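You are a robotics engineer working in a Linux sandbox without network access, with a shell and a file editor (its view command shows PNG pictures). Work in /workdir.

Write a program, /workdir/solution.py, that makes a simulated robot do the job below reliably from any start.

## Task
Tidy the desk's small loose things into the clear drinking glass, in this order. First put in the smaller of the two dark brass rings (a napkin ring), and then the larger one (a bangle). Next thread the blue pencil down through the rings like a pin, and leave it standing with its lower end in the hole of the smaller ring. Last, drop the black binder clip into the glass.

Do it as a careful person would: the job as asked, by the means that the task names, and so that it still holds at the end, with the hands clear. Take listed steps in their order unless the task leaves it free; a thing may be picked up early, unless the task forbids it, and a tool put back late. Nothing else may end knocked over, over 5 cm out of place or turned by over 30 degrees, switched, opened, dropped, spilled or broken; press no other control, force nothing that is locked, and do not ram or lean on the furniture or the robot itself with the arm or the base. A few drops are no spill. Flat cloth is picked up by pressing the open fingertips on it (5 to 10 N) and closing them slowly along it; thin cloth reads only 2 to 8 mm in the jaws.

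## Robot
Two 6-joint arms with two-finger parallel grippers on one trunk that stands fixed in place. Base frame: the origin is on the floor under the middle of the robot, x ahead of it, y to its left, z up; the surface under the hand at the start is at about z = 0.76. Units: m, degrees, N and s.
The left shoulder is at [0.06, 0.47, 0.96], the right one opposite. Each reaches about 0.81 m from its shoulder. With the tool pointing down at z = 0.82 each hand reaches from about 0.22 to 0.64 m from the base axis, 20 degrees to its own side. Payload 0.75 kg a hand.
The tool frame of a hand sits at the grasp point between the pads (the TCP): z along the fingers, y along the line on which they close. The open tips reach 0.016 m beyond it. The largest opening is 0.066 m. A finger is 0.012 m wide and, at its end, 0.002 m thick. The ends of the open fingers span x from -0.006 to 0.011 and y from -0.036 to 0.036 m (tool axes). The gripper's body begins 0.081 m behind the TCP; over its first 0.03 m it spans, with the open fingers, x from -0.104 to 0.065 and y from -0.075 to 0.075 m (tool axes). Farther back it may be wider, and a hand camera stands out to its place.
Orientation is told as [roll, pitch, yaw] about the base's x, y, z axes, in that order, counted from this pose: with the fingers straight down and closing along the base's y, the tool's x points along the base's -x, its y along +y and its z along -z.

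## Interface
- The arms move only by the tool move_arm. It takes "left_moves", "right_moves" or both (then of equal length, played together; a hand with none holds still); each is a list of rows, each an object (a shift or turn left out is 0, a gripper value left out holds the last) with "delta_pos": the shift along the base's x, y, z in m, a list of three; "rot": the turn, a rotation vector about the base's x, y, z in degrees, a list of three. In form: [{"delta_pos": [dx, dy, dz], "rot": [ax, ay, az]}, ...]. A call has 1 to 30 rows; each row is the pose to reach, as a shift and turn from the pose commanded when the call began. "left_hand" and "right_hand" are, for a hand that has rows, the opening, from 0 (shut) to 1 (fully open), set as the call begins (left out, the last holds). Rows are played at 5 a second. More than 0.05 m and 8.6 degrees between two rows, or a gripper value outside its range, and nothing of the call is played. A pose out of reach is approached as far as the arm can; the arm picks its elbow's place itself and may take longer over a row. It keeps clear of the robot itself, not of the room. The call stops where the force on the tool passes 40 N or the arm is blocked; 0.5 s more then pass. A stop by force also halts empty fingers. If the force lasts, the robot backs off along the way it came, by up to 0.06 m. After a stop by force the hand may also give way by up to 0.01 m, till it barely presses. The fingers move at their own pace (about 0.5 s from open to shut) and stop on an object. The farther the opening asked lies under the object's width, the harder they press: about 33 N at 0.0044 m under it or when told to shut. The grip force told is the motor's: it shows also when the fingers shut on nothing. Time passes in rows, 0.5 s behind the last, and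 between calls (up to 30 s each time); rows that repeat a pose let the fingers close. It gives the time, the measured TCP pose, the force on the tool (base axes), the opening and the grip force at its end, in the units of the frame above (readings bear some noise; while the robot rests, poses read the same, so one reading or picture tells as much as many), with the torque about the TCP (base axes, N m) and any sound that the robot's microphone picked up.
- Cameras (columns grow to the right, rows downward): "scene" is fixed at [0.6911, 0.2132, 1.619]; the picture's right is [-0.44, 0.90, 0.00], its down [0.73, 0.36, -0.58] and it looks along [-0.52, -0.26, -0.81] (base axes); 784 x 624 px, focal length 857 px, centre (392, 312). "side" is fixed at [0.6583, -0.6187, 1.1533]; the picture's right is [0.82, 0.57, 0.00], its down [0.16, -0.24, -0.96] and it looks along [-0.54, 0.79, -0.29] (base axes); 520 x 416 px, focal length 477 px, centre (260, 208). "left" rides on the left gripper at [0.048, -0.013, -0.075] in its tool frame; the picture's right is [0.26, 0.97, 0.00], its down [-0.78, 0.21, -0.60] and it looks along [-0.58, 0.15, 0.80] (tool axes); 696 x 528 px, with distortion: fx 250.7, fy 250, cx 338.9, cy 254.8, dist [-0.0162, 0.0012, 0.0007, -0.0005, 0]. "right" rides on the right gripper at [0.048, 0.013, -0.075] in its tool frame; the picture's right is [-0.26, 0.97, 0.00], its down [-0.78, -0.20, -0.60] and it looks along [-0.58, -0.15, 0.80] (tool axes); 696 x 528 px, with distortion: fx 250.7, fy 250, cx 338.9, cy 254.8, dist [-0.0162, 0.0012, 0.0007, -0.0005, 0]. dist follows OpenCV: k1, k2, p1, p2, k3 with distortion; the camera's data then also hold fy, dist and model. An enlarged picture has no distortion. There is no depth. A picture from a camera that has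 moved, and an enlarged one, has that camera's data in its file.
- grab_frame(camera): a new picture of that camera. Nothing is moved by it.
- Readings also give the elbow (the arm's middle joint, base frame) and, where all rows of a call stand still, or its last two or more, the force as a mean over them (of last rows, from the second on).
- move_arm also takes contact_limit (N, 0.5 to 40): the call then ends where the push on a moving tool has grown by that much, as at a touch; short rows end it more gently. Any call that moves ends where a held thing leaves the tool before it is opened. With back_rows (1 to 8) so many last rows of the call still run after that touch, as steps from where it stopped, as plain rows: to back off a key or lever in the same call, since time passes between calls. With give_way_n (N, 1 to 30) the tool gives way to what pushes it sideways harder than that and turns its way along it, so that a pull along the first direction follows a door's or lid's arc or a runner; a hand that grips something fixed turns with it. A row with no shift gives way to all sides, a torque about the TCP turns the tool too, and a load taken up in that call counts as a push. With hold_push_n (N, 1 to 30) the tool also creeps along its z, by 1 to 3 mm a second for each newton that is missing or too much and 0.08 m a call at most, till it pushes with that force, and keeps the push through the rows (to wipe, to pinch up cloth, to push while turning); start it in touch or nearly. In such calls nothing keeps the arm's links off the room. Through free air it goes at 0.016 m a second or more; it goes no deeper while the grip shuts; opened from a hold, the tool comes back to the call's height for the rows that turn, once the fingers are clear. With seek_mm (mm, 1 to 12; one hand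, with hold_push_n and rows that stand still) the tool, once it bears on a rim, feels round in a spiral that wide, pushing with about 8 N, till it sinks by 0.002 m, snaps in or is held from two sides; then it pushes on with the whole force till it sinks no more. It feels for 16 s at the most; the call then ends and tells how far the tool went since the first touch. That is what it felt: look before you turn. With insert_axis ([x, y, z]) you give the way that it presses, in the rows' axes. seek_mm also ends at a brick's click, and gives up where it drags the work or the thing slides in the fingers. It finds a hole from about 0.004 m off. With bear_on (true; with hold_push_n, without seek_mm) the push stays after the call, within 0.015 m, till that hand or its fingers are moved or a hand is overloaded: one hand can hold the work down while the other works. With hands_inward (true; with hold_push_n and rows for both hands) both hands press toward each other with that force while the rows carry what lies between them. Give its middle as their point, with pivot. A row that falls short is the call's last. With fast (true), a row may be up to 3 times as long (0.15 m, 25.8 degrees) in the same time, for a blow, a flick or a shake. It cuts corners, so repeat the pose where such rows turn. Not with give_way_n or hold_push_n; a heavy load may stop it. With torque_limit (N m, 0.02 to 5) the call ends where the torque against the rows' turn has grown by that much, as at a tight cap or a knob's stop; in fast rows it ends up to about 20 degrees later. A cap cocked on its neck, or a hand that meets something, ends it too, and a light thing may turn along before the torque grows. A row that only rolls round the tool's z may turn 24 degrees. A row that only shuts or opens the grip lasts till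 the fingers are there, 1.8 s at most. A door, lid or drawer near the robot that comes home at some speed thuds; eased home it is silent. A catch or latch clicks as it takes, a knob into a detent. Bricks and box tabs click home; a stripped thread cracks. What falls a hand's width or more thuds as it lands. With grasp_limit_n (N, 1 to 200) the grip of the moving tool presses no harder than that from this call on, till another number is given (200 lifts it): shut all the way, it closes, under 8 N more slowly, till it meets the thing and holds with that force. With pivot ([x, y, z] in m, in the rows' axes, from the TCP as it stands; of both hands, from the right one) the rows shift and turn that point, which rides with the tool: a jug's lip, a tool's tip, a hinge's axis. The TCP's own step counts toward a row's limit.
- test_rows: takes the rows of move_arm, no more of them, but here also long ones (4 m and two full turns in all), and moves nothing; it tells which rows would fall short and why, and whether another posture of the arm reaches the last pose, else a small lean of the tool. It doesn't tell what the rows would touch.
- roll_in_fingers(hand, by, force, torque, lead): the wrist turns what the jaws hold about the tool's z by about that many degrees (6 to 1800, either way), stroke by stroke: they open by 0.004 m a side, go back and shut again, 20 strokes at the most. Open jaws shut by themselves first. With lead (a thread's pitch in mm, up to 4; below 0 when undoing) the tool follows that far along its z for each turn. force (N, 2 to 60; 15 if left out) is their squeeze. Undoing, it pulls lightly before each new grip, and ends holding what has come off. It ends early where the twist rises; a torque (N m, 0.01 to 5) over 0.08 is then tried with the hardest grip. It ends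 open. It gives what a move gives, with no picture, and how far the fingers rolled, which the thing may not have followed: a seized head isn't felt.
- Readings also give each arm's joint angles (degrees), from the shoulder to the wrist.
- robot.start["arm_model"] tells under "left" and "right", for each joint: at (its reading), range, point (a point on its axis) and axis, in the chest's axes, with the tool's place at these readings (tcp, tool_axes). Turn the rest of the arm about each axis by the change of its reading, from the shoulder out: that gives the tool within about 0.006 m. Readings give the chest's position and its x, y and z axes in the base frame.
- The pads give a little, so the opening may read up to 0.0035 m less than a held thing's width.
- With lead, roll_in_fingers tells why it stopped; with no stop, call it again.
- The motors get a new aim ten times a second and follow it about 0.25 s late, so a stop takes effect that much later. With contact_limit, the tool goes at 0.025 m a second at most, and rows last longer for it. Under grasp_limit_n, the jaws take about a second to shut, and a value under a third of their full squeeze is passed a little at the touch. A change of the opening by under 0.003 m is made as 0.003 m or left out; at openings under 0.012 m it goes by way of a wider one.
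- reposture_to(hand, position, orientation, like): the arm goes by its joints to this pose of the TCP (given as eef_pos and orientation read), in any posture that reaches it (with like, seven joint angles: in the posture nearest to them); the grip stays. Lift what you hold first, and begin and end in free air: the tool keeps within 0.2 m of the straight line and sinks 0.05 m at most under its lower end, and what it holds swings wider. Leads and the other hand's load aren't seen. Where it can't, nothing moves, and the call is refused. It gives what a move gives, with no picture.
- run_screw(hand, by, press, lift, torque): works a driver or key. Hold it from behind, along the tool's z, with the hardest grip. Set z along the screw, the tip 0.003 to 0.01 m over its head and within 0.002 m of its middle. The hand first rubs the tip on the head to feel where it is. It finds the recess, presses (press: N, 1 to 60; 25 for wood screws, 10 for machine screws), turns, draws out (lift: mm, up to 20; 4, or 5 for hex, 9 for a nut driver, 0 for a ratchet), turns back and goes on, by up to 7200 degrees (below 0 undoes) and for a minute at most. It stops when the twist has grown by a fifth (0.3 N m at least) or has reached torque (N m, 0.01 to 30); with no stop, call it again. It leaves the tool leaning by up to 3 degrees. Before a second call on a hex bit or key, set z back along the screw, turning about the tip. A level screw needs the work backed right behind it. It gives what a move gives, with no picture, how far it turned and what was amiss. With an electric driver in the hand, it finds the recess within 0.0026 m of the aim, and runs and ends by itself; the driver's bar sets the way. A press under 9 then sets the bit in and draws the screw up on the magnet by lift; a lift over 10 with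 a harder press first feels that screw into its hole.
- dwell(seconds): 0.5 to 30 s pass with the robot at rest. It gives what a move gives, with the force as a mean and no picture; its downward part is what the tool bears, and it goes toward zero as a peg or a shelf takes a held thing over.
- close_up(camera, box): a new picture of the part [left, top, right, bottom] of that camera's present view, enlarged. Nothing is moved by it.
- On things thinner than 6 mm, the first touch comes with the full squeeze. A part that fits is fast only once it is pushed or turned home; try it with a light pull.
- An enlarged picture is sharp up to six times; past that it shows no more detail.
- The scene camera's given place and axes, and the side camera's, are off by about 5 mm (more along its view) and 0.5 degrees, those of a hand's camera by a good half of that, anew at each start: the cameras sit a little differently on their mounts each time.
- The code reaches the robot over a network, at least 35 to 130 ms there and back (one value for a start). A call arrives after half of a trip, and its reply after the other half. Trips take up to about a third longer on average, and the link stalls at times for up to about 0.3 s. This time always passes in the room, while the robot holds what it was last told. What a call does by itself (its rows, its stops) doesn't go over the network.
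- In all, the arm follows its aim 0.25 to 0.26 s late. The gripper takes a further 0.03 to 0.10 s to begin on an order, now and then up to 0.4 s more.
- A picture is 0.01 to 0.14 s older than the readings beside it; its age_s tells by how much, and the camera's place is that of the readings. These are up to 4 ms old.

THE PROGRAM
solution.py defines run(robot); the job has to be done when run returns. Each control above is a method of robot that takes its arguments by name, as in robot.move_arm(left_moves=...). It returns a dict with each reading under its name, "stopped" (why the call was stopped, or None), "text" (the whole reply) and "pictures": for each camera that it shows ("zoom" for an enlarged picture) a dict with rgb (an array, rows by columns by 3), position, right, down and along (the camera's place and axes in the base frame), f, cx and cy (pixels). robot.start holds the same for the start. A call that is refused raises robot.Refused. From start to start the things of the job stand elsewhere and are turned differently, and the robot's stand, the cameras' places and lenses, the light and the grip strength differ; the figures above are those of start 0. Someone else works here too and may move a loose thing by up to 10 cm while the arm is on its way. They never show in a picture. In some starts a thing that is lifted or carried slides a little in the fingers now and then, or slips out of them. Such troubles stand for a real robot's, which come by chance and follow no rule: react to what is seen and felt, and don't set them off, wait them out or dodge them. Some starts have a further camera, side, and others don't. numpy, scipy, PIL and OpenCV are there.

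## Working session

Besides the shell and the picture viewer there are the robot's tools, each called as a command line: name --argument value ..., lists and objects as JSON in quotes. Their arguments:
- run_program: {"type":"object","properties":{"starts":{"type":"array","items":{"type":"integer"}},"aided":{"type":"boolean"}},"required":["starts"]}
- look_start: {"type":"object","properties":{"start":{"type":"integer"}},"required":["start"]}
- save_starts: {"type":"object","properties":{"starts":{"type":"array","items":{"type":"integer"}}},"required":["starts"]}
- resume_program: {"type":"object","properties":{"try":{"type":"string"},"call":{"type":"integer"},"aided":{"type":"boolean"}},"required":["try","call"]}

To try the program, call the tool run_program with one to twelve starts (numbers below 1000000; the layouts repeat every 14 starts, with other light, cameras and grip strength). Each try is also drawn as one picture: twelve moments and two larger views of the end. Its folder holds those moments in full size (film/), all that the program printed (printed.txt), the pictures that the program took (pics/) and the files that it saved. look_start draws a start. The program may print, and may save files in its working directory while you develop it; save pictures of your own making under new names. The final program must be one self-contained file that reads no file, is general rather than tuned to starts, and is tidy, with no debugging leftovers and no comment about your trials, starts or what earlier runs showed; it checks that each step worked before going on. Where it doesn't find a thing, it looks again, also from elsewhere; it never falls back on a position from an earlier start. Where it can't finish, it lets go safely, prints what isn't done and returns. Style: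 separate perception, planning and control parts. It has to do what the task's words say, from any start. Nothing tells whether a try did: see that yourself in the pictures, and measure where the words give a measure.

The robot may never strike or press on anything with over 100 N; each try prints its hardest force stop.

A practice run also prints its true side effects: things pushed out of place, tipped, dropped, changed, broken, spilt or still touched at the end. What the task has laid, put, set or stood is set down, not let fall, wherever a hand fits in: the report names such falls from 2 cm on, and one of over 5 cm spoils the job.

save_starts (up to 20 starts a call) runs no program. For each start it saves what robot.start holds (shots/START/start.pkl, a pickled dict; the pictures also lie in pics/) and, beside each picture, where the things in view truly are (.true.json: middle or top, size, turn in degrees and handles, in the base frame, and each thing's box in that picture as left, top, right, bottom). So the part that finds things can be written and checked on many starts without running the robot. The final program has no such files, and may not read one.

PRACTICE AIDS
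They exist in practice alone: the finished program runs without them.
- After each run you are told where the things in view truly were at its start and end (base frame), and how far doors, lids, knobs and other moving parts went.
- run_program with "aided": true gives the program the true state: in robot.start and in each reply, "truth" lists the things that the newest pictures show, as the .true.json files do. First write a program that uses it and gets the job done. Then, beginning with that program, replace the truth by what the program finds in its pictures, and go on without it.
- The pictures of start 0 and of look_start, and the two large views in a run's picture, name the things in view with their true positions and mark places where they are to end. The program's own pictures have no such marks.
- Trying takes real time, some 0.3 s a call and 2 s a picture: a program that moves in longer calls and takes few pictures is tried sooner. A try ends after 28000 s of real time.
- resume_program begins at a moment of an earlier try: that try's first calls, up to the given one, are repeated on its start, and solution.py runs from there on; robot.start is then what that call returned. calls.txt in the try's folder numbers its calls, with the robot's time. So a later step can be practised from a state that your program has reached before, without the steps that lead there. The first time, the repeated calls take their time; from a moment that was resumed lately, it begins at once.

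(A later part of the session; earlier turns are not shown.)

```bash
cd /workdir; cat src/45_hands.py; cat src/10_camera.py
```

```text
class Hands:
    """What the hands can do; each move is planned from the room as it is known, and steered by new pictures."""

    PARK = (0.3, 0.42, 1.06)
    RIM_SEEMS_LOWER = 0.002

    def __init__(self, rig, room, watch, planner):
        self.rig, self.room, self.watch, self.planner = rig, room, watch, planner
        self.held = None

    # ---- Travelling

    def load(self, arm):
        """The thing that an arm holds, in tool axes; or None."""
        return self.held.grip.hold() if self.held and self.held.arm is arm else None

    def glance(self):
        self.watch.glance(held=self.held and self.held.grip.kind)

    def travel(self, arm, pos, axes, gap=None, lowest=0.0):
        """Take a hand to a pose through free air; the last rows go by the droop that the arm has near their end."""
        rows = self.planner.route(arm, pos, axes, arm.gap if gap is None else gap, self.load(arm), lowest)
        if rows is None:
            raise Trouble("there is no free way for the arm")
        for part in np.split(rows, [-4] if len(rows) > 7 else []):
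            arm.follow(part, gap)

    def park(self):
        """Take the empty hands out of the way, the one that is farther from the glass first."""
        for arm in sorted(self.rig.arms.values(), key=lambda arm: -norm(arm.pos - self.room.things[GLASS].point)):
            if not self.load(arm) and norm(arm.pos - arm.on_own_side(self.PARK)) > 0.03:
                self.travel(arm, arm.on_own_side(self.PARK), TOOL_DOWN)

    def surround(self, observer, top, also=()):
        """Yields views of the glass and some height over it: from two sides, and then from more if asked again."""
        views, tried = [], [self.planner.scene_eye]
        for _ in range(3):
            post = self.planner.viewpoint(observer, tried, top, also)
            if not np.isfinite(post.cost):
                break
            self.travel(observer, post.pos, post.axes, FULL_GAP)
            views = views or self.watch.aligned("scene", (RING,), top)
            views = views + self.watch.aligned(observer.side, (RING,), top)
            if len(views) > 1:
                yield views
            if not views:
                self.glance()
            tried = [*tried, observer.pos] if views else [observer.pos]
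        raise Trouble("the glass is not to be seen well from two sides")

    # ---- On the desk

    @staticmethod
    def grips(pick):
        """Whether the jaws' opening is that of the thing."""
        return abs(pick.arm.gap - HELD_GAP[pick.grip.kind]) < (0.0045 if pick.grip.kind == PENCIL else 0.006)

    def check_hold(self):
        if self.held and not self.grips(self.held):
            raise Trouble(f"the {self.held.grip.kind} has slipped")

    def approach(self, pick):
        """Come nearer to a thing till two looks agree on where it is; gives the pose in which to grip it."""
        arm, grip, kind = pick.arm, pick.grip, pick.grip.kind
        planned = thing = self.room.things[kind]
        for back in (HIGH_LOOK, LOW_LOOK, LOW_LOOK, LOW_LOOK):
            pos, axes = grip.pose(thing.point, grip.yaw_for(thing, pick.yaw))
            lookout = arm.kin.within_reach(pos - back * axes[:, 2], axes)
            if back == HIGH_LOOK:
                self.travel(arm, lookout, axes, FREE_GAP[kind])
            else:
                arm.line(lookout, axes)
            before, thing = thing, self.watch.thing(arm.side, kind)
            if thing is None:
                del self.room.things[kind]
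                raise Trouble(f"the {kind} is not where it was")
            self.room.things[kind] = thing
            if thing.apart(planned) > 0.04:
                raise Trouble(f"the {kind} has moved")
            if back == LOW_LOOK and thing.apart(before) < 0.005:
                if self.watch.glass_moved():
                    raise Trouble("the glass has moved")
                return grip.pose(thing.point, grip.yaw_for(thing, pick.yaw))
        raise Trouble(f"the {kind} does not lie still")

    @staticmethod
    def touch_down(arm, pos, axes):
        """Feel for the desk at a pose, and leave the fingertips just over it."""
        arm.line(pos + 0.022 * UP, axes)
        arm.trim(pos + 0.022 * UP)
        arm.line(pos + 0.009 * UP, step=0.007)
        if not arm.feel([arm.pos - 0.025 * UP]):
            raise Trouble("the desk was not felt")
        arm.trim(at_height(pos, arm.pos[2] + SKIM), within=0.0005)

    def take(self, pick):
        """Pick a thing up; jaws that stick on the desk are eased off it."""
        arm, kind = pick.arm, pick.grip.kind
        self.touch_down(arm, *self.approach(pick))
        arm.grip(0.0)
        for _ in range(4):
            if arm.gap > HELD_GAP[kind] + 0.006:
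                arm.rise(0.002)
        if not self.grips(pick):
            arm.grip(FREE_GAP[kind])
            raise Trouble(f"the fingers missed the {kind}")
        self.held = pick
        del self.room.things[kind]
        arm.rise(0.03)
        self.check_hold()

    def let_go(self, gap):
        arm, self.held = self.held.arm, None
        arm.grip(gap)

    def set_down(self, place):
        arm, grip = self.held.arm, self.held.grip
        self.travel(arm, arm.kin.within_reach(place.pos + 0.04 * UP, place.axes), place.axes)
        self.touch_down(arm, place.pos, place.axes)
        self.let_go(FREE_GAP[grip.kind])
        self.room.things[grip.kind] = grip.hold().placed(place.pos, place.axes)
        arm.rise(0.04)

    def empty(self):
        """Set down whatever is still in the fingers."""
        if self.held and self.held.arm.gap > 0.002:
            self.park()
            place = self.planner.resting_place(self.held.arm, self.held.grip)
            if not np.isfinite(place.cost):
                raise Trouble(f"there is no place to set the {self.held.grip.kind} down")
            self.set_down(place)
        self.held = None

    # ---- In the glass

    def hover(self, arm, plan, gap=None):
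        """Bring a hand over the glass by a plan's stations; gives the plan, at the place where that hand sees it."""
        for _ in range(4):
            goal, planned = plan(), self.room.things[GLASS].point
            if not np.isfinite(goal.cost):
                raise Trouble("the hand can't get into the glass")
            shift, load = np.zeros(3), self.load(arm)
            for count, station in enumerate(goal.stations + 3 * goal.stations[-1:]):
                if count:
                    arm.line(station.pos + shift, station.axes)
                else:
                    self.travel(arm, station.pos, station.axes, gap)
                if count >= 2:
                    arm.trim(station.pos + shift)
                self.check_hold()
                rim = self.watch.glass(arm.side, load and load.placed(arm.pos, arm.axes), shift[2])
                if rim is None:
                    self.glance()
                    break
                higher = np.clip(rim.point[2] + self.RIM_SEEMS_LOWER - planned[2], -0.006 if count else 0, 0.022)
                change, shift = self.room.follow_glass(rim), at_height(rim.point - planned, higher)
                if norm(shift[:2]) > 0.03 or count and change > 0.014:
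                    break
                if count >= 2 and change < 0.003:
                    return goal.shifted(shift)
        raise Trouble("the glass does not stand still, or is not to be seen")

    @staticmethod
    def back_out(arm, goal):
        for station in goal.stations[:0:-1]:
            arm.line(station.pos, station.axes, step=0.012)

    def put_in(self):
        """Lower a ring or the clip into the glass, and let it go."""
        arm, grip = self.held.arm, self.held.grip
        goal = self.hover(arm, partial(self.planner.release, arm, grip))
        halfway = (goal.pos + goal.stations[-1].pos) / 2
        try:
            arm.line(halfway, goal.axes, step=0.008)
            arm.trim(halfway)
            arm.line(goal.pos, step=0.006)
            arm.trim(goal.pos, within=0.0015, tries=2)
            self.check_hold()
            self.let_go(DROP_GAP[grip.kind])
        finally:
            self.back_out(arm, goal)

    def push_down(self, kind):
        """Push down a bangle or a clip that sticks up in the mouth of the glass, as far as it goes with ease."""
        self.park()
        arm = min(self.rig.arms.values(), key=lambda arm: self.planner.pushing(arm, kind).cost)
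        goal = self.hover(arm, partial(self.planner.pushing, arm, kind), gap=0.0)
        try:
            arm.line(goal.inward[0], goal.axes, step=0.008)
            arm.trim(goal.inward[0])
            arm.feel(goal.inward[1:], push=2.0)
        finally:
            arm.rise(0.015)
            self.back_out(arm, goal)

    def draw_out(self):
        """Take the pencil that stands in the glass by its top, and draw it out lengthwise."""
        self.park()
        pick, pose = self.planner.retrieval()
        if not np.isfinite(pick.cost):
            raise Trouble("the pencil can't be taken out of the glass")
        arm, ahead = pick.arm, pose.axes[:, 2]
        self.travel(arm, pose.pos - PENCIL_RETREAT * ahead, pose.axes, FULL_GAP)
        arm.line(pose.pos + 0.012 * ahead, pose.axes, step=0.01)
        arm.trim(pose.pos + 0.012 * ahead)
        for gap in (0.045, 0.03, 0.018, 0.0):
            arm.grip(gap)
        if not self.grips(pick):
            arm.grip(FULL_GAP)
            arm.line(pose.pos - PENCIL_RETREAT * ahead)
            raise Trouble("the fingers missed the pencil")
        self.held = pick
        self.room.inside.remove(PENCIL)
        arm.line(arm.pos - PENCIL_DRAW * self.room.things.pop(PENCIL).way, step=0.01)
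        self.check_hold()

    def steer(self, arm, pencil, line, back):
        """Bring the held pencil's tip to a place so far back on its line; gives the pencil as it is then seen.

        Near the end of the line, the hand feels its way.
        """
        tip, cameras = line.point - back * line.way, ("scene", self.rig.other(arm).side)
        for _ in range(3):
            hold, bears = pencil.held(arm.pos, arm.axes), False
            if back > 0.03:
                axes = aimed(arm.axes, hold.way, line.way) if angle_between(pencil.way, line.way) > 2.5 else arm.axes
                arm.line(tip - axes @ hold.point, axes, step=0.01)
            else:
                bears = arm.feel([tip - arm.axes @ hold.point])
            if not bears:
                arm.trim(tip - arm.axes @ hold.point, within=0.0015, tries=2)
            self.check_hold()
            views = [view for camera in cameras for view in self.watch.aligned(camera, (RING, BANGLE), 0.15)]
            if not views:
                raise Trouble("the glass is not where it was")
            pencil = fit_upright_pencil(views, hold.placed(arm.pos, arm.axes), 0.004)
            if norm((pencil.point - tip) * [1, 1, 0.25 if bears else 0.5]) < 0.004:
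                break
        if norm((pencil.point - tip) * [1, 1, 0.6]) > 0.01:
            raise Trouble("the pencil does not follow its line")
        return pencil

    def thread(self):
        """Steer the pencil down its line, by the other hand's camera and the scene camera, and let it go."""
        arm, grip = self.held.arm, self.held.grip
        goal, planned = self.planner.release(arm, grip), self.planner.line
        if not np.isfinite(goal.cost):
            raise Trouble("the pencil can't be brought upright over the glass")
        self.travel(arm, goal.stations[0].pos, goal.axes)
        for views in self.surround(self.rig.other(arm), 0.2, [(goal.pos, goal.axes)]):
            pencil = fit_upright_pencil(views, grip.hold().placed(arm.pos, arm.axes), 0.015)
            if pencil.score > 1:
                break
        self.watch.in_glass(views, BANGLE)
        self.planner.review()
        hold, line = pencil.held(arm.pos, arm.axes), self.planner.line
        if norm(line.point - planned.point) > 0.02:
            raise Trouble("the glass has moved")
        try:
            for back in (0.1, 0.05, 0.022, -0.002):
                pencil = self.steer(arm, pencil, line, back)
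            self.let_go(DROP_GAP[PENCIL])
        finally:
            if self.held and self.grips(self.held):
                arm.line(arm.pos - max(RIM_Z + 0.03 - hold.placed(arm.pos, arm.axes).point[2], 0) * line.way)
            else:
                arm.line(arm.pos - PENCIL_RETREAT * arm.axes[:, 2])
        self.travel(arm, arm.on_own_side(self.PARK), TOOL_DOWN, lowest=self.PARK[2])


# ======================================================================================
# Perception: pictures
# ======================================================================================


def lookup(image, xy, outside=0.0):
    """The image's values at any array of (column, row) places."""
    flat = np.asarray(xy, np.float32).reshape(-1, 2)
    rows = np.resize(flat, (len(flat) // 4096 + 1, 4096, 2))
    values = cv2.remap(image, rows, None, cv2.INTER_LINEAR, borderValue=(outside,) * 4)
    return values.reshape(-1, *image.shape[2:])[:len(flat)].reshape(xy.shape[:-1] + image.shape[2:])


def blur(image, sigma):
    return cv2.GaussianBlur(image, (0, 0), sigma)


def grid(*axes):
    """All combinations of the values of some axes, one to a row."""
    return np.stack(np.meshgrid(*axes, indexing="ij"), axis=-1).reshape(-1, len(axes))


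def best_row(score, rows):
    """The row of parameters that scores highest, and its score."""
    scores = np.concatenate([score(batch) for batch in np.array_split(rows, len(rows) // 4000 + 1)])
    return rows[np.argmax(scores)], float(scores.max())


def climb(score, starts, steps, reaches):
    """Maximise a score from the best of some rows of parameters, on grids that get finer."""
    best, value = best_row(score, starts)
    for level, reach in enumerate(reaches):
        offsets = grid(*[np.arange(-n, n + 1) for n in np.broadcast_to(reach, best.shape)])
        best, value = best_row(score, best + offsets * steps / 2.5 ** level)
    return best, value


def white_balance(rgb):
    """Gains that make the picture's least red parts, which are the robot and paper, grey."""
    pixels = rgb[::4, ::4].reshape(-1, 3).astype(float)
    logs = np.log(pixels[(pixels.min(axis=1) > 20) & (pixels.max(axis=1) < 250)])
    order = np.argsort(logs[:, 0] - logs[:, 2])
    grey = np.median((logs - logs.mean(axis=1, keepdims=True))[order[len(order) // 20:len(order) // 3]], axis=0)
    return np.exp(-grey).astype(np.float32)


class View:
    """A picture, the camera that took it, and which of its pixels show the room."""

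    def __init__(self, picture, gains):
        self.rgb = picture["rgb"] * gains
        self.position = np.array(picture["position"], float)
        self.axes = np.column_stack([picture["right"], picture["down"], picture["along"]])
        self.focal = np.array([picture["f"], picture.get("fy", picture["f"])])
        self.middle = np.array([picture["cx"], picture["cy"]])
        self.lens = picture.get("dist", np.zeros(4))[:4]
        self.clear = np.ones(self.rgb.shape[:2], np.float32)

    def moved(self, shift=0.0, spin=np.eye(3), pivot=0.0):
        """The same picture, held to be taken from a corrected place."""
        other = copy.copy(self)
        other.position = pivot + spin @ (self.position - pivot) + shift
        other.axes = spin @ self.axes
        other.clear = self.clear.copy()
        return other

    def project(self, points):
        local = (points - self.position) @ self.axes
        depth = np.maximum(local[..., 2], 0.3 * np.linalg.norm(local, axis=-1))
        x, y = local[..., 0] / depth, local[..., 1] / depth
        k1, k2, p1, p2 = self.lens
        r2 = x * x + y * y
        swell = 1 + k1 * r2 + k2 * r2 * r2
        return self.middle + self.focal * np.stack([x * swell + 2 * p1 * x * y + p2 * (r2 + 2 * x * x),
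                                                    y * swell + 2 * p2 * x * y + p1 * (r2 + 2 * y * y)], axis=-1)

    def shows(self, points):
        return lookup(self.clear, self.project(points)) > 0.99

    def hide(self, points):
        """Mark what lies behind the convex hull of some points as not seen."""
        cv2.fillConvexPoly(self.clear, cv2.convexHull(self.project(points).astype(np.int32)), 0)

    def grain(self, point):
        """The size of a pixel at a point."""
        return norm(point - self.position) / self.focal[0]


class Patch:
    """A view laid out on a plane at a fixed scale, with the colour measures that tell the things from wood."""

    def __init__(self, view, centre, half, step, axes=np.eye(3)):
        self.view, self.centre, self.step, self.axes = view, np.asarray(centre, float), step, axes
        self.middle = np.round(np.broadcast_to(half, 2) / step).astype(int)
        cells = np.stack(np.meshgrid(*[np.arange(2 * n + 1) for n in self.middle]), axis=-1)
        pixels = view.project(self.point(cells))
        self.seen = (lookup(view.clear, pixels) > 0.99).astype(np.float32)
        red, green, blue = np.moveaxis(np.log(lookup(view.rgb, pixels) + 4), -1, 0)
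        self.light = (red + green + blue) / 3
        self.redness = red - blue
        self.brass = (green - blue) - 0.55 * (red - green)

    def point(self, cells):
        """The points of the plane at (column, row) places."""
        return self.centre + (self.step * (np.asarray(cells) - self.middle)) @ self.axes[:, :2].T

    def cell(self, points):
        """The (column, row) places at which the camera sees any points."""
        eye = (self.view.position - self.centre) @ self.axes
        rays = (points - self.view.position) @ self.axes
        return (eye[:2] - rays[..., :2] * eye[2] / rays[..., 2:]) / self.step + self.middle

    def at(self, image, points):
        return lookup(image, self.cell(points))

    def blur(self, image, sigma):
        return blur(image * self.seen, sigma / self.step) / (blur(self.seen, sigma / self.step) + 1e-4)

    def peaks(self, image, apart, count):
        """The points at which an image is highest, best first."""
        size = int(apart / self.step) | 1
        rows, columns = np.nonzero((image >= cv2.dilate(image, np.ones((size, size)))) & (image > 0.02))
        best = np.argsort(-image[rows, columns])[:count]
        return self.point(np.column_stack([columns[best], rows[best]]))


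def hide_fingers(view, pos, axes, gap):
    """Mark the parts of a hand's picture that its own gripper fills."""
    for side in (-1, 1):
        for back in ([-0.0015, 0.03], [0.03, 0.047], [0.047, 0.085]):
            edges = [finger_edge(np.array(back), gap + wider, x, side, outer) + [0.001 * x, 0, 0]
                     for x in (-1, 0, 1) for outer, wider in ((True, 0.002), (False, -0.003))]
            view.hide(pos + np.vstack(edges) @ axes.T)
    view.hide(pos + grid([-0.06], np.linspace(-0.15, 0.15, 7), [-0.047, -0.09]) @ axes.T)


def hide_thing(view, thing):
    """Mark the parts of a picture that a thing fills."""
    centres, radius = thing.spine()
    for centre in centres:
        view.hide(centre + (radius + 0.003) * circle(1.0, 10) @ view.axes.T)


def finger_outline(gap):
    """Points on the fingertips' outline as a hand's camera sees it, and points just beyond each of them."""
    points, beyond = [], []
    for side in (-1, 1):
        near = finger_edge(np.array([0.0, 0.025]), gap, 1, side)
        far = finger_edge(np.array([0.0, 0.03]), gap, -1, side, outer=False)
        for first, last in (near, far, (finger_edge(0.0, gap, 1, side, outer=False), far[0])):
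            run = np.linspace(first, last, 12)[1:-1]
            points.append(run)
            beyond.append(run + 0.01 * (last - first))
    return np.vstack(points), np.vstack(beyond)


def fit_mount(shots):
    """Where a hand's camera sits beside its given place, in tool axes, from the fingertips in its pictures."""
    edges = 0
    for shot in shots:
        logs = np.log(blur(shot.view.rgb, 1.0) + 4)
        dx, dy = cv2.Sobel(logs, -1, 1, 0), cv2.Sobel(logs, -1, 0, 1)
        tensor = np.stack([(dx * dx).sum(-1), 2 * (dx * dy).sum(-1), (dy * dy).sum(-1)], axis=-1)
        edges = edges + tensor / (tensor[..., :1] + tensor[..., 2:] + 0.02) ** 0.8
    view, axes = shots[-1].view, shots[-1].axes
    points, beyond = (shots[-1].pos + p @ axes.T for p in finger_outline(shots[-1].gap))
    along = unit(view.project(beyond) - view.project(points))
    across = np.stack([along[:, 1] ** 2, -along[:, 0] * along[:, 1], along[:, 0] ** 2], axis=-1)

    def score(shifts):
        pixels = view.project(points - (shifts @ axes.T)[:, None])
        return (lookup(edges, pixels) * across).sum(-1).mean(-1)

    return climb(score, np.zeros((1, 3)), [0.001, 0.001, 0.001], (11, 2, 2))[0]
```

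```bash
cd /workdir; cat src/30_plan.py
```

```text
# ======================================================================================
# Planning
# ======================================================================================

# The jaws' opening on the way to a thing, as they hold it, and as they let it go in the glass.
FREE_GAP = {RING: 0.032, BANGLE: 0.036, PENCIL: 0.028, CLIP: 0.05}
HELD_GAP = {RING: 0.012, BANGLE: 0.012, PENCIL: 0.007, CLIP: 0.031}
DROP_GAP = {RING: 0.0175, BANGLE: 0.036, PENCIL: 0.028, CLIP: 0.039}

HIGH_LOOK, LOW_LOOK = 0.11, 0.05
SKIM = 0.0012
PENCIL_RETREAT, PENCIL_DRAW = 0.08, 0.115
YAWS = np.arange(0.0, 360.0, 10.0)

GRIPPER_BODY = np.vstack([
    grid([-0.02, 0.02], np.linspace(-0.075, 0.075, 11), [-0.072]),
    grid([-0.04, 0.0, 0.04], np.linspace(-0.075, 0.075, 7), [-0.098]),
    grid([0.045, 0.068], np.linspace(-0.035, 0.035, 5), [-0.068, -0.1]),
    [[x, y, z] for y in (-0.03, -0.01, 0.01, 0.03)
     for x, z in ((-0.065, -0.088), (-0.085, -0.095), (-0.106, -0.103), (-0.1, -0.15), (-0.06, -0.15))],
    *[circle(0.035, 8) - back * UP for back in (0.13, 0.17, 0.21)]])


def gripper_points(gap, load=None):
    """Points of the gripper in tool axes: first its body, then its fingers, then what they hold."""
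    back = np.r_[np.arange(0, 0.06, 0.005), 0.07, 0.08]
    fingers = [finger_edge(back, gap, x, y) for x in (-1, 0, 1) for y in (-1, 1)]
    return np.vstack([GRIPPER_BODY, *fingers, *(load.spine()[:1] if load else ())])


def in_room(points, pos, axes):
    """Points given in tool axes, in the room for one pose or many."""
    return pos[..., None, :] + points @ np.swapaxes(axes, -1, -2)


def arm_points(kin, pos, axes, gap):
    """Points on the gripper and the forearm, in the room for one pose or many."""
    elbow, wrist = kin.chain(kin.joints(pos, axes))[:2]
    fore = np.linspace(wrist, elbow, 12, axis=-2)
    sleeve = [fore + offset for offset in 0.03 * np.vstack([np.eye(3), -np.eye(3)])]
    return np.concatenate([in_room(gripper_points(gap), pos, axes), *sleeve], axis=-2)


def shaded(points, eye, marks):
    """For some sets of points: the share of some marks that each hides from an eye."""
    rays, lengths = unit(marks - eye), np.linalg.norm(marks - eye, axis=-1)
    along = (points - eye) @ rays.T
    aside = ((points - eye) ** 2).sum(axis=-1, keepdims=True) - along ** 2
    return ((aside < 0.014 ** 2) & (along < lengths)).any(axis=-2).mean(axis=-1)


def strain(kin, pos, axes):
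    """How near some poses are to the end of an arm's reach, its joints' stops and a straight wrist."""
    q, stretch = kin.joints(pos, axes), kin.stretch(pos, axes)
    spare = np.minimum(q - kin.limits[:, 0], kin.limits[:, 1] - q)
    shoulder, rolls = spare[..., 1], spare[..., [0, 3, 4, 5]].min(axis=-1)
    excesses = (stretch - 0.92) / 0.025, (8 - shoulder) / 4, (30 - rolls) / 15, (40 - q[..., 4]) / 12
    cost = sum(np.maximum(excess, 0) ** 2 for excess in excesses)
    return np.where((stretch < 0.98) & (shoulder > 2) & (rolls > 6) & (q[..., 4] > 20), cost, np.inf)


def in_rows(kin, path):
    """Thin out a fine path of joint angles to steps that one row of a move can take."""
    pos, axes = kin.pose(path)
    turns = Rotation.from_matrix(axes[1:] @ np.swapaxes(axes[:-1], 1, 2)).magnitude()
    steps = np.maximum(np.linalg.norm(np.diff(pos, axis=0), axis=1) / 0.025, np.degrees(turns) / 5)
    run = np.r_[0, np.cumsum(steps + 1e-6)]
    marks = np.linspace(0, run[-1], int(run[-1]) + 2)[1:]
    return np.column_stack([np.interp(marks, run, joint) for joint in path.T])


@dataclass
class Grip:
    """A way to take a thing off the desk, with the fingertips skimming the desk.

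    Pitch and roll are the tool's. The thing's point lies so many degrees round from the tool's yaw,
    and the fingers take it so far back from that point. Rings are taken by their wall.
    """
    kind: str
    pitch: float
    round: float = 0.0
    back: float = 0.0
    roll: float = 0.0

    def axes(self, yaw):
        return axis_turn(2, yaw) @ axis_turn(0, self.roll) @ tool_axes(0, self.pitch)

    def hold(self):
        """The thing in tool axes."""
        ahead, up = np.array([heading(self.round), UP]) @ self.axes(0)
        corner = abs(up[:2]) @ [0.0058, FREE_GAP[self.kind] / 2]
        over_tip = (REST_Z[self.kind] - DESK_Z - SKIM - corner) / -up[2]
        return Thing(self.kind, TIP - over_tip * UP + self.back * ahead, up if self.kind in RADIUS else ahead)

    @property
    def askew(self):
        """How far the jaws have to turn the clip as they shut."""
        return np.hypot((self.round + 90) % 180 - 90, 1.5 * self.roll) * (self.kind == CLIP)

    @property
    def serves(self):
        """Whether a thing held so can go into the glass, and not just to another place on the desk."""
        return not self.askew and (self.kind != PENCIL or self.back >= 0.1)

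    def pose(self, point, yaw):
        axes = self.axes(yaw)
        return point - axes @ self.hold().point, axes

    def yaw_for(self, thing, otherwise):
        return otherwise if self.kind in RADIUS else azimuth_of(thing.way) - self.round

    def clip_points(self):
        """Points on a held clip's surface, in tool axes."""
        body = np.vstack([CLIP_BODY * [1, share, 1] for share in (1, 0.6, 0.2)])
        wire = np.column_stack([CLIP_WIRE, np.full(len(CLIP_WIRE), -0.002)])
        wire = np.vstack([wire, (wire[1:] + wire[:-1]) / 2])
        return self.hold().point + np.vstack([body, wire]) @ axis_turn(2, self.round).T @ self.axes(0)


LEANS = [-38, -30, -20, -10, 0, 10, 20, 30, 38]
GRIPS = {
    RING: [Grip(RING, *row) for row in grid(LEANS, [-90, 90], [0.019])],
    BANGLE: [Grip(BANGLE, *row) for row in grid(LEANS, [-90, 90], [0.029])],
    PENCIL: [Grip(PENCIL, *row) for row in grid(LEANS, [0, 180], [0.035, 0.07, 0.1, 0.12, 0.14])],
    CLIP: [Grip(CLIP, *row) for row in grid(LEANS, [-22, 0, 22, 158, 180, 202], [0.001], [-11, 0, 11])],
}


@dataclass
class Pose:
    """A pose of a hand, and what it costs in effort and risk.

    One in the glass is reached by way of stations, from which the hand looks, and then of some inward places.
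    """
    pos: np.ndarray = None
    axes: np.ndarray = None
    cost: float = np.inf
    stations: list = field(default_factory=list)
    inward: np.ndarray = field(default_factory=lambda: np.zeros((0, 3)))

    def shifted(self, shift):
        return Pose(self.pos + shift, self.axes, self.cost, [pose.shifted(shift) for pose in self.stations],
                    self.inward + shift)


@dataclass
class Pick:
    """Which arm takes a thing and how; and where it sets it down, if it can't bring it into the glass that way."""
    arm: object = None
    grip: Grip = None
    yaw: float = 0.0
    cost: float = np.inf
    relay: Pose = None


def cheapest(options):
    return min(options, key=lambda option: option.cost)


class Planner:
    """Chooses grips, poses and ways for the arms."""

    RELAY_COST = 6.0
    SWAY, BERTH = 0.07, 0.011

    def __init__(self, rig, room, eyes):
        self.rig, self.room, self.eyes = rig, room, eyes
        self.scene_eye = eyes.sight("scene").position
        self.failed = []
        self.relief = self.line = None

    def review(self):
        """Work out anew what follows from the way the things lie in the glass."""
        self.relief = self.room.relief()
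        self.line = self.pencil_line() if {RING, BANGLE} <= self.room.inside else None

    def other_arm(self, arm, also=()):
        """A tree of points on the other arm, as it stands and at some further poses of its hand."""
        other = self.rig.other(arm)
        poses = [(other.pos, other.axes), *also]
        return cKDTree(np.vstack([arm_points(other.kin, *pose, other.gap) for pose in poses]))

    def room_for(self, arm, pos, axes, points, skip=None, hollow=False, wary=False, berth=0.0, also=()):
        """For some poses: the room that is left to what must not be touched, and to what had better not be.

        A wary hand keeps clear of the pencil in the glass whichever way that leans. The berth is what
        the gripper's body leaves to the glass on top of that.
        """
        placed = in_room(points, pos, axes)
        body = placed[:, :len(GRIPPER_BODY)]
        fore = np.linspace(*arm.kin.chain(arm.kin.joints(pos, axes))[:2], 6, axis=1)
        other = self.other_arm(arm, also)
        glass = self.room.from_sweep(placed) if wary else self.room.from_glass(placed, hollow, skip)
        firm = [glass, self.room.from_stand(placed), body[..., 2] - DESK_Z - 0.004,
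                other.query(placed[:, ::3], distance_upper_bound=0.08)[0] - 0.025,
                self.room.from_glass(fore) - 0.04, other.query(fore, distance_upper_bound=0.12)[0] - 0.065]
        loose = self.room.from_clutter(placed, skip)
        loose[:, :len(GRIPPER_BODY)] = np.minimum(loose, glass - berth)[:, :len(GRIPPER_BODY)]
        loose -= self.SWAY * np.linalg.norm(points - TIP, axis=1)
        return np.min([gaps.min(axis=1) for gaps in firm], axis=0), loose.min(axis=1)

    def cost(self, arm, pos, axes, gap, base=0.0, margin=0.005, load=None, **how):
        """The cost of some poses on top of a base; it is infinite for those that can't be taken."""
        cost = base + strain(arm.kin, pos, axes)
        free = np.isfinite(cost)
        if free.any():
            firm, loose = self.room_for(arm, pos[free], axes[free], gripper_points(gap, load), **how)
            cost[free] += np.where(firm > 0, 10 * np.exp(-np.abs(firm) / margin), np.inf)
            cost[free] += 6 * np.exp(-np.maximum(loose, -0.02) / 0.008)
        return cost

    # ---- Taking things off the desk

    def desk_cost(self, arm, grip, points, yaws):
        """The cost of having the fingers on the desk at a thing, and of looking at it on the way there."""
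        pos, axes = grip.pose(points, yaws)
        gap = FREE_GAP[grip.kind]
        tips = in_room(TIP + np.array([[0, -gap / 2, 0], [0, gap / 2, 0]]), pos, axes)
        over_edge = np.clip((self.room.front + 0.012 - tips[..., 0].min(axis=-1)) / 0.012, 0, 1)
        grazing = max(grip.pitch - 15, 0) / 15
        base = (grip.pitch / 35) ** 2 + (grip.askew / 15) ** 2 + grazing ** 2 + 2 * over_edge
        cost = self.cost(arm, pos, axes, gap, base, skip=grip.kind, berth=self.BERTH)
        barred = np.where(np.isfinite(cost), 0, np.inf)
        for back in (LOW_LOOK, HIGH_LOOK):
            lookout = arm.kin.within_reach(pos - back * axes[..., 2], axes)
            cost = np.maximum(cost, self.cost(arm, lookout, axes, gap, barred, skip=grip.kind, berth=self.BERTH))
        return cost

    def pick(self, kind):
        """The best way to take a thing to the glass, or else to a place from which it can be taken there."""
        thing = self.room.things[kind]
        picks, releases = [], []
        for arm in self.rig.arms.values():
            for grip in GRIPS[kind]:
                yaws = np.atleast_1d(grip.yaw_for(thing, YAWS))
                cost = self.desk_cost(arm, grip, thing.point, yaws)
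                for tried in self.failed:
                    if tried.arm is arm and tried.grip.kind == kind:
                        apart = (yaws - tried.yaw + 180) % 360 - 180
                        cost = cost + 3 * np.exp(-(apart / 30) ** 2 - ((grip.pitch - tried.grip.pitch) / 15) ** 2)
                picks.append(Pick(arm, grip, yaws[np.argmin(cost)], cost.min()))
                releases.append(self.release(arm, grip).cost if grip.serves else np.inf)
        direct = cheapest(replace(pick, cost=pick.cost + release) for pick, release in zip(picks, releases))
        if direct.cost < min(releases) + self.RELAY_COST + 2:
            return direct
        return cheapest([direct, self.relay(kind, picks, releases)])

    def free_places(self, kind):
        """Places on the desk with room for a thing, and how it is turned at each."""
        room = self.room
        rows = grid(np.arange(0.26, 0.6, 0.04), np.arange(-0.24, 0.25, 0.04), [REST_Z[kind]], np.arange(0, 360, 30))
        points, turns = rows[:, :3], rows[:, 3]
        shape = Thing(kind, np.zeros(3), UP if kind in RADIUS else heading(0)).spine()[0]
        spines = in_room(shape, points, axis_turn(2, turns))
        gaps = [room.from_clutter(spines, kind), room.from_glass(spines) - 0.01, spines[..., 0] - room.front,
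                *[other.distance(spines) for other in room.lookalikes]]
        free = np.min(gaps, axis=(0, 2)) > 0.025
        return points[free], turns[free]

    def resting_place(self, arm, grip):
        """A pose near by in which to set down what a hand holds."""
        points, turns = self.free_places(grip.kind)
        cost = self.desk_cost(arm, grip, points, turns - grip.round) + np.linalg.norm(points - arm.pos, axis=1) / 0.1
        poses = [Pose(*grip.pose(points[i], turns[i] - grip.round), cost[i]) for i in np.argsort(cost)[:1]]
        return cheapest([Pose(), *poses])

    def relay(self, kind, picks, releases):
        """The best pick that only moves a thing to a free place on the desk."""
        points, turns = self.free_places(kind)
        onward = np.full(len(points), np.inf)
        for index in np.argsort(releases)[:10]:
            arm, grip = picks[index].arm, picks[index].grip
            onward = np.minimum(onward, releases[index] + self.desk_cost(arm, grip, points, turns - grip.round))
        if kind in RADIUS:
            onward = np.array([onward[(points == point).all(axis=1)].min() for point in points])
        best = np.argsort(onward)[:120]
        options = [Pick()]
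        for pick in sorted(picks, key=lambda pick: pick.cost)[:10 if len(best) else 0]:
            yaws = turns[best] - pick.grip.round
            cost = onward[best] + self.desk_cost(pick.arm, pick.grip, points[best], yaws)
            chosen = np.argmin(cost)
            options.append(replace(pick, cost=pick.cost + cost[chosen] + self.RELAY_COST,
                                   relay=Pose(*pick.grip.pose(points[best][chosen], yaws[chosen]))))
        return cheapest(options)

    # ---- Letting things go in the glass

    def release(self, arm, grip):
        """The best pose in which to let go of a thing in the glass."""
        ways = {RING: self.ring_releases, BANGLE: self.bangle_releases,
                PENCIL: self.pencil_releases, CLIP: self.clip_releases}
        pos, axes, cost = ways[grip.kind](arm, grip)
        return self.entry(arm, pos[:, None], axes, cost, HELD_GAP[grip.kind], grip.hold())

    def entry(self, arm, inward, axes, cost, gap, load=None):
        """Of some ways into the glass, the one that is best together with its stations."""
        best = np.argsort(cost)[:40]
        inward, axes, cost = inward[best], axes[best], cost[best]
        stations = self.stations(arm, inward[:, 0], axes, load)
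        cost = cost + 0.5 * np.max([self.cost(arm, *station, gap, load=load, hollow=True, skip=load and load.kind)
                                    for station in stations], axis=0)
        if len(stations) > 1:
            rim = self.room.things[GLASS].point + circle(RADIUS[GLASS], 48)
            seen = self.eyes.sight(arm.side, gap, load).shows((rim - stations[-1][0][:, None]) @ axes).mean(axis=1)
            cost = cost + (np.maximum(0.5 - seen, 0) / 0.06) ** 2
        best = np.argmin(cost)
        stations = [Pose(places[best], turns[best]) for places, turns in stations]
        return Pose(inward[best, -1], axes[best], cost[best], stations, inward[best])

    def stations(self, arm, pos, axes, load):
        """The poses on the way to some poses in the glass: two that look down at it, and one right over it."""
        glass = self.room.things[GLASS].point
        centres, radius = load.spine() if load else (TIP[None], 2 * TUBE)

        def over(places, turns, clearance):
            lowest = (centres @ np.swapaxes(turns, 1, 2))[..., 2].min(axis=1) - radius
            return at_height(places, np.maximum(places[:, 2], glass[2] + clearance - lowest))

        if load and load.kind == PENCIL:
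            return [(over(pos, axes, 0.055), axes)]
        to_eye = axes @ unit([0.13, 0, -1])
        steep = turn(unit(np.cross(to_eye, UP)) * np.maximum(np.degrees(np.arccos(to_eye[:, 2:])) - 45, 0)) @ axes
        lookouts = [over(glass - steep @ [0.022, 0, back], steep, 0.025) for back in (0.12, 0.08)]
        return [(arm.kin.within_reach(places, steep), steep) for places in lookouts] + [(over(pos, axes, 0.012), axes)]

    def lowered(self, arm, grip, axes, point, base):
        """Poses that bring a held thing straight down to some points in the glass, and their cost."""
        pos = point - axes @ grip.hold().point
        cost = self.cost(arm, pos, axes, DROP_GAP[grip.kind], base, margin=0.002, skip=grip.kind, hollow=True)
        return pos, axes, cost

    def ring_releases(self, arm, grip):
        """The napkin ring goes in as deep as the fingers fit; it hangs aslant, so that they stand in the middle."""
        yaw, pitch, depth = grid(YAWS, [-10, 0, 10], [0.028, 0.032, 0.036]).T
        axes = turn(17 * heading(yaw + grip.round + 90)) @ tool_axes(yaw, grip.pitch + pitch)
        point = at_height(self.room.things[GLASS].point + 0.003 * heading(yaw + grip.round), RIM_Z - depth)
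        return self.lowered(arm, grip, axes, point, (pitch / 8) ** 2 + (0.036 - depth) / 0.002)

    def bangle_releases(self, arm, grip):
        """The bangle is as wide as the glass, and goes in at a slant, so that the outer finger stays over the rim."""
        yaw, askew = grid(YAWS, [-40, -20, 0, 20, 40]).T
        axes = turn(34 * heading(yaw + grip.round + 90 + askew)) @ tool_axes(yaw, grip.pitch)
        return self.lowered(arm, grip, axes, at_height(self.room.things[GLASS].point, RIM_Z - 0.01), (askew / 30) ** 2)

    def push_line(self, kind):
        """The places through which the shut fingertips push a thing down, and the way to the thing's high side.

        The clip is pushed through the bangle, and the bangle is pushed round by its high side.
        """
        things = self.room.things
        centre = at_height(things[GLASS].point, things[BANGLE].point[2])
        high = -unit(things[BANGLE if kind == BANGLE else PENCIL].way * LEVEL)
        if kind == CLIP:
            clip = things[CLIP].point
            return np.linspace(clip + 0.045 * UP, (at_height(clip, centre[2]) + centre) / 2, 5), high
        slant = angle_between(things[BANGLE].way, UP)
        slants = np.radians(np.linspace(slant + 27, min(slant - 15, 22), 5))[:, None]
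        return centre + 0.028 * np.cos(slants) * high + 0.027 * np.sin(slants) * UP, high

    def pushing(self, arm, kind):
        """The best way for a hand to push a thing down: its jaws' line lies level across the thing's slope."""
        tips, high = self.push_line(kind)
        yaw, lean = grid(YAWS, [4, 12, 20]).T
        axes = turn(lean[:, None] * np.cross(high, UP)) @ tool_axes(yaw, 0)
        inward = tips - (axes @ TIP)[:, None]
        base = ((lean - 10) / 10) ** 2 + (heading(yaw + 90) @ high) ** 2
        cost = self.cost(arm, inward[:, -1], axes, 0.0, base, margin=0.002, skip=BANGLE, hollow=True)
        return self.entry(arm, inward, axes, cost, 0.0)

    def pencil_line(self):
        """The pencil as it is to be let go: in the napkin ring, clear of the bangle, and leaning away from the clip."""
        ring, bangle = self.room.things[RING], self.room.things[BANGLE]
        leans = grid(np.arange(-24, 25, 2), np.arange(-24, 25, 2))
        ways = -tipped(leans)[..., 2]
        shafts = ring.point - np.linspace(0.012, 0.1, 30)[:, None, None] * ways
        spare = self.room.from_glass(shafts, hollow=True, skip=PENCIL).min(axis=0) - 0.004
        crossings = ring.point + ways * ((bangle.point - ring.point) @ bangle.way / (ways @ bangle.way))[:, None]
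        spare[np.linalg.norm(crossings - bangle.point, axis=1) > RADIUS[BANGLE]] = -1
        to_clip = unit((self.room.things.get(CLIP, ring).point - ring.point) * LEVEL)
        best = np.argmax(np.minimum(spare, 0.011) - 0.000008 * (leans ** 2).sum(axis=1) + 0.007 * ways @ to_clip)
        return Thing(PENCIL, ring.point, ways[best], spare[best])

    def pencil_holds(self, arm, grip, pencil, gap):
        """Poses that hold a standing pencil from the side, so that the scene camera still sees it; and their cost."""
        hold = grip.hold()
        axes = aimed(tool_axes(YAWS, grip.pitch + (90 if grip.round else -90)), hold.way, pencil.way)
        pos = pencil.point - axes @ hold.point
        hidden = [shaded(arm_points(arm.kin, pos + rise * UP, axes, HELD_GAP[PENCIL]), self.scene_eye, self.marks())
                  for rise in (0.0, 0.06, 0.13)]
        too_low = np.maximum(DESK_Z + 0.05 - in_room(GRIPPER_BODY, pos, axes)[..., 2].min(axis=1), 0)
        base = 10 * np.mean(hidden, axis=0) + ((grip.back - 0.12) / 0.03) ** 2 + (too_low / 0.015) ** 2
        costs = [self.cost(arm, pos - back * axes[..., 2], axes, gap, base, margin=0.008, skip=PENCIL)
                 for back in (0.0, PENCIL_RETREAT)]
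        return pos, axes, np.max(costs, axis=0)

    def pencil_releases(self, arm, grip):
        return self.pencil_holds(arm, grip, self.line, DROP_GAP[PENCIL])

    def retrieval(self):
        """The best way to take the pencil that stands in the glass by its top: the pick, and the pose for it."""
        pencil, options = self.room.things[PENCIL], []
        for arm in self.rig.arms.values():
            for grip in [grip for grip in GRIPS[PENCIL] if grip.back > 0.13]:
                pos, axes, cost = self.pencil_holds(arm, grip, pencil, FULL_GAP)
                cost = cost + strain(arm.kin, pos - PENCIL_DRAW * pencil.way, axes) + self.release(arm, grip).cost
                best = np.argmin(cost)
                options.append((Pick(arm, grip, cost=cost[best]), Pose(pos[best], axes[best])))
        return min(options, key=lambda option: option[0].cost)

    def clip_releases(self, arm, grip):
        """The clip is dropped where its middle falls farthest before it meets the bangle or the pencil."""
        glass = self.room.things[GLASS].point
        upright = np.array([grip.pitch - 90, grip.pitch + 90])
        yaw, pitch = grid(YAWS, np.add.outer(upright, np.arange(-60, 61, 10)).ravel()).T
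        yaw, pitch = yaw[abs(pitch) < 65], pitch[abs(pitch) < 65]
        shifts = grid(np.arange(-4, 5) * 0.003, np.arange(-4, 5) * 0.003, [0])
        points = (grip.clip_points() - grip.hold().point) @ np.swapaxes(tool_axes(yaw, pitch), 1, 2)
        cells = (points[:, None] + shifts[:, None])[..., 1::-1] / 0.001 + 60
        landings = (lookup(self.relief, cells, RIM_Z) - points[:, None, :, 2:]).max(axis=2)
        best = np.argmin(landings.mean(axis=-1), axis=1)
        landing = landings[np.arange(len(best)), best]
        index, rise = grid(np.arange(len(best)), [-0.006, 0.002, 0.012]).T
        index = index.astype(int)
        z = np.maximum(RIM_Z + rise, landing[index].max(axis=1))
        aslant = abs(pitch[index, None] - upright).min(axis=1)
        middle = landing.mean(axis=1) + 0.016 * (tool_axes(yaw, pitch) @ grip.hold().way)[:, 2]
        base = (middle[index] - 0.808) / 0.008 + (z - RIM_Z) / 0.01 + (aslant / 18) ** 2
        points = at_height(glass + shifts[best[index]], z)
        return self.lowered(arm, grip, tool_axes(yaw[index], pitch[index]), points, base)

    # ---- Looking and travelling

    def marks(self):
        """Points on the glass's rim and axis, which a camera has to see to tell what goes on there."""
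        glass = self.room.things[GLASS]
        return np.vstack([glass.spine()[0][::2], glass.point + np.linspace(-0.075, 0.03, 8)[:, None] * UP])

    def viewpoint(self, arm, unlike, top, also=()):
        """A pose from which a hand's camera sees the glass and some height over it, from a side unlike some eyes'."""
        sight, glass = self.eyes.sight(arm.side), self.room.things[GLASS].point
        over = [glass + circle(0.018, 3) + height * UP for height in np.arange(0.04, top - 0.05, 0.02)]
        marks = np.vstack([self.marks(), *over])
        azimuth, elevation, distance, lift, aside = grid(np.arange(0, 360, 15), [32, 42, 52], [0.19, 0.23, 0.28, 0.33],
                                                         [14, 28, 42, 52], [-25, 0, 25]).T
        eyes = glass + 0.01 * UP - distance[:, None] * tool_axes(azimuth, 90 - elevation)[..., 2]
        axes = tool_axes(azimuth + aside, 90 - elevation - lift)
        pos = eyes - axes @ sight.position
        missed = 1 - sight.shows((marks - pos[:, None]) @ axes).mean(axis=1)
        base = np.where(missed < 0.4, 25 * missed, np.inf) + (distance - 0.19) / 0.06 + (aside / 35) ** 2
        for eye in unlike:
            base = base + 8 * (heading(azimuth) @ unit((glass - eye) * LEVEL)) ** 2
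            base = base + 20 * np.exp(-((pos - eye) ** 2).sum(axis=1) / 0.04 ** 2)
        cost = self.cost(arm, pos, axes, FULL_GAP, base, margin=0.018, wary=True, also=also)
        best, other = np.argsort(cost)[:200], self.other_arm(arm, also).data
        cost = (cost[best] + [15 * shaded(other, eye, marks) for eye in eyes[best]]
                + 15 * shaded(arm_points(arm.kin, pos[best], axes[best], FULL_GAP), self.scene_eye, marks))
        best = best[np.argmin(cost)]
        return Pose(pos[best], axes[best], cost.min())

    def route(self, arm, pos, axes, gap, load=None, lowest=0.0):
        """Rows of joint angles to a pose: up as far as need be, across by the joints, and down; or None."""
        kin = arm.kin
        points, skip = gripper_points(max(gap, arm.gap), load), load and load.kind
        routes = []
        for height in np.unique(np.maximum([0.0, 0.88, 0.92, 0.96, 1.0, 1.05, 1.1], lowest)):
            rise, sink = (kin.joints(kin.within_reach(at_height(p, np.linspace(p[2], max(p[2], height), 20)), a), a)
                          for p, a in (kin.pose(arm.q), (pos, axes)))
            rise, sink = (np.clip(part, kin.limits[:, 0] + 4, kin.limits[:, 1] - 4) for part in (rise, sink))
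            cross = np.linspace(rise[-1], sink[-1], 60)
            at, turned = kin.pose(cross)
            over_desk = in_room(points, at, turned)[..., 2].min(axis=1) - DESK_Z
            spaces = np.min([over_desk, *self.room_for(arm, at, turned, points, skip, wary=skip != PENCIL)], axis=0)
            space = spaces.min() - min(spaces[0] - 0.001, 0)
            routes.append((space, np.vstack([arm.q, rise, cross, sink[::-1]])))
            if space > (0.035 if load else 0.025):
                break
        space, path = max(routes, key=lambda route: route[0])
        return in_rows(kin, path) if space > 0 else None
```

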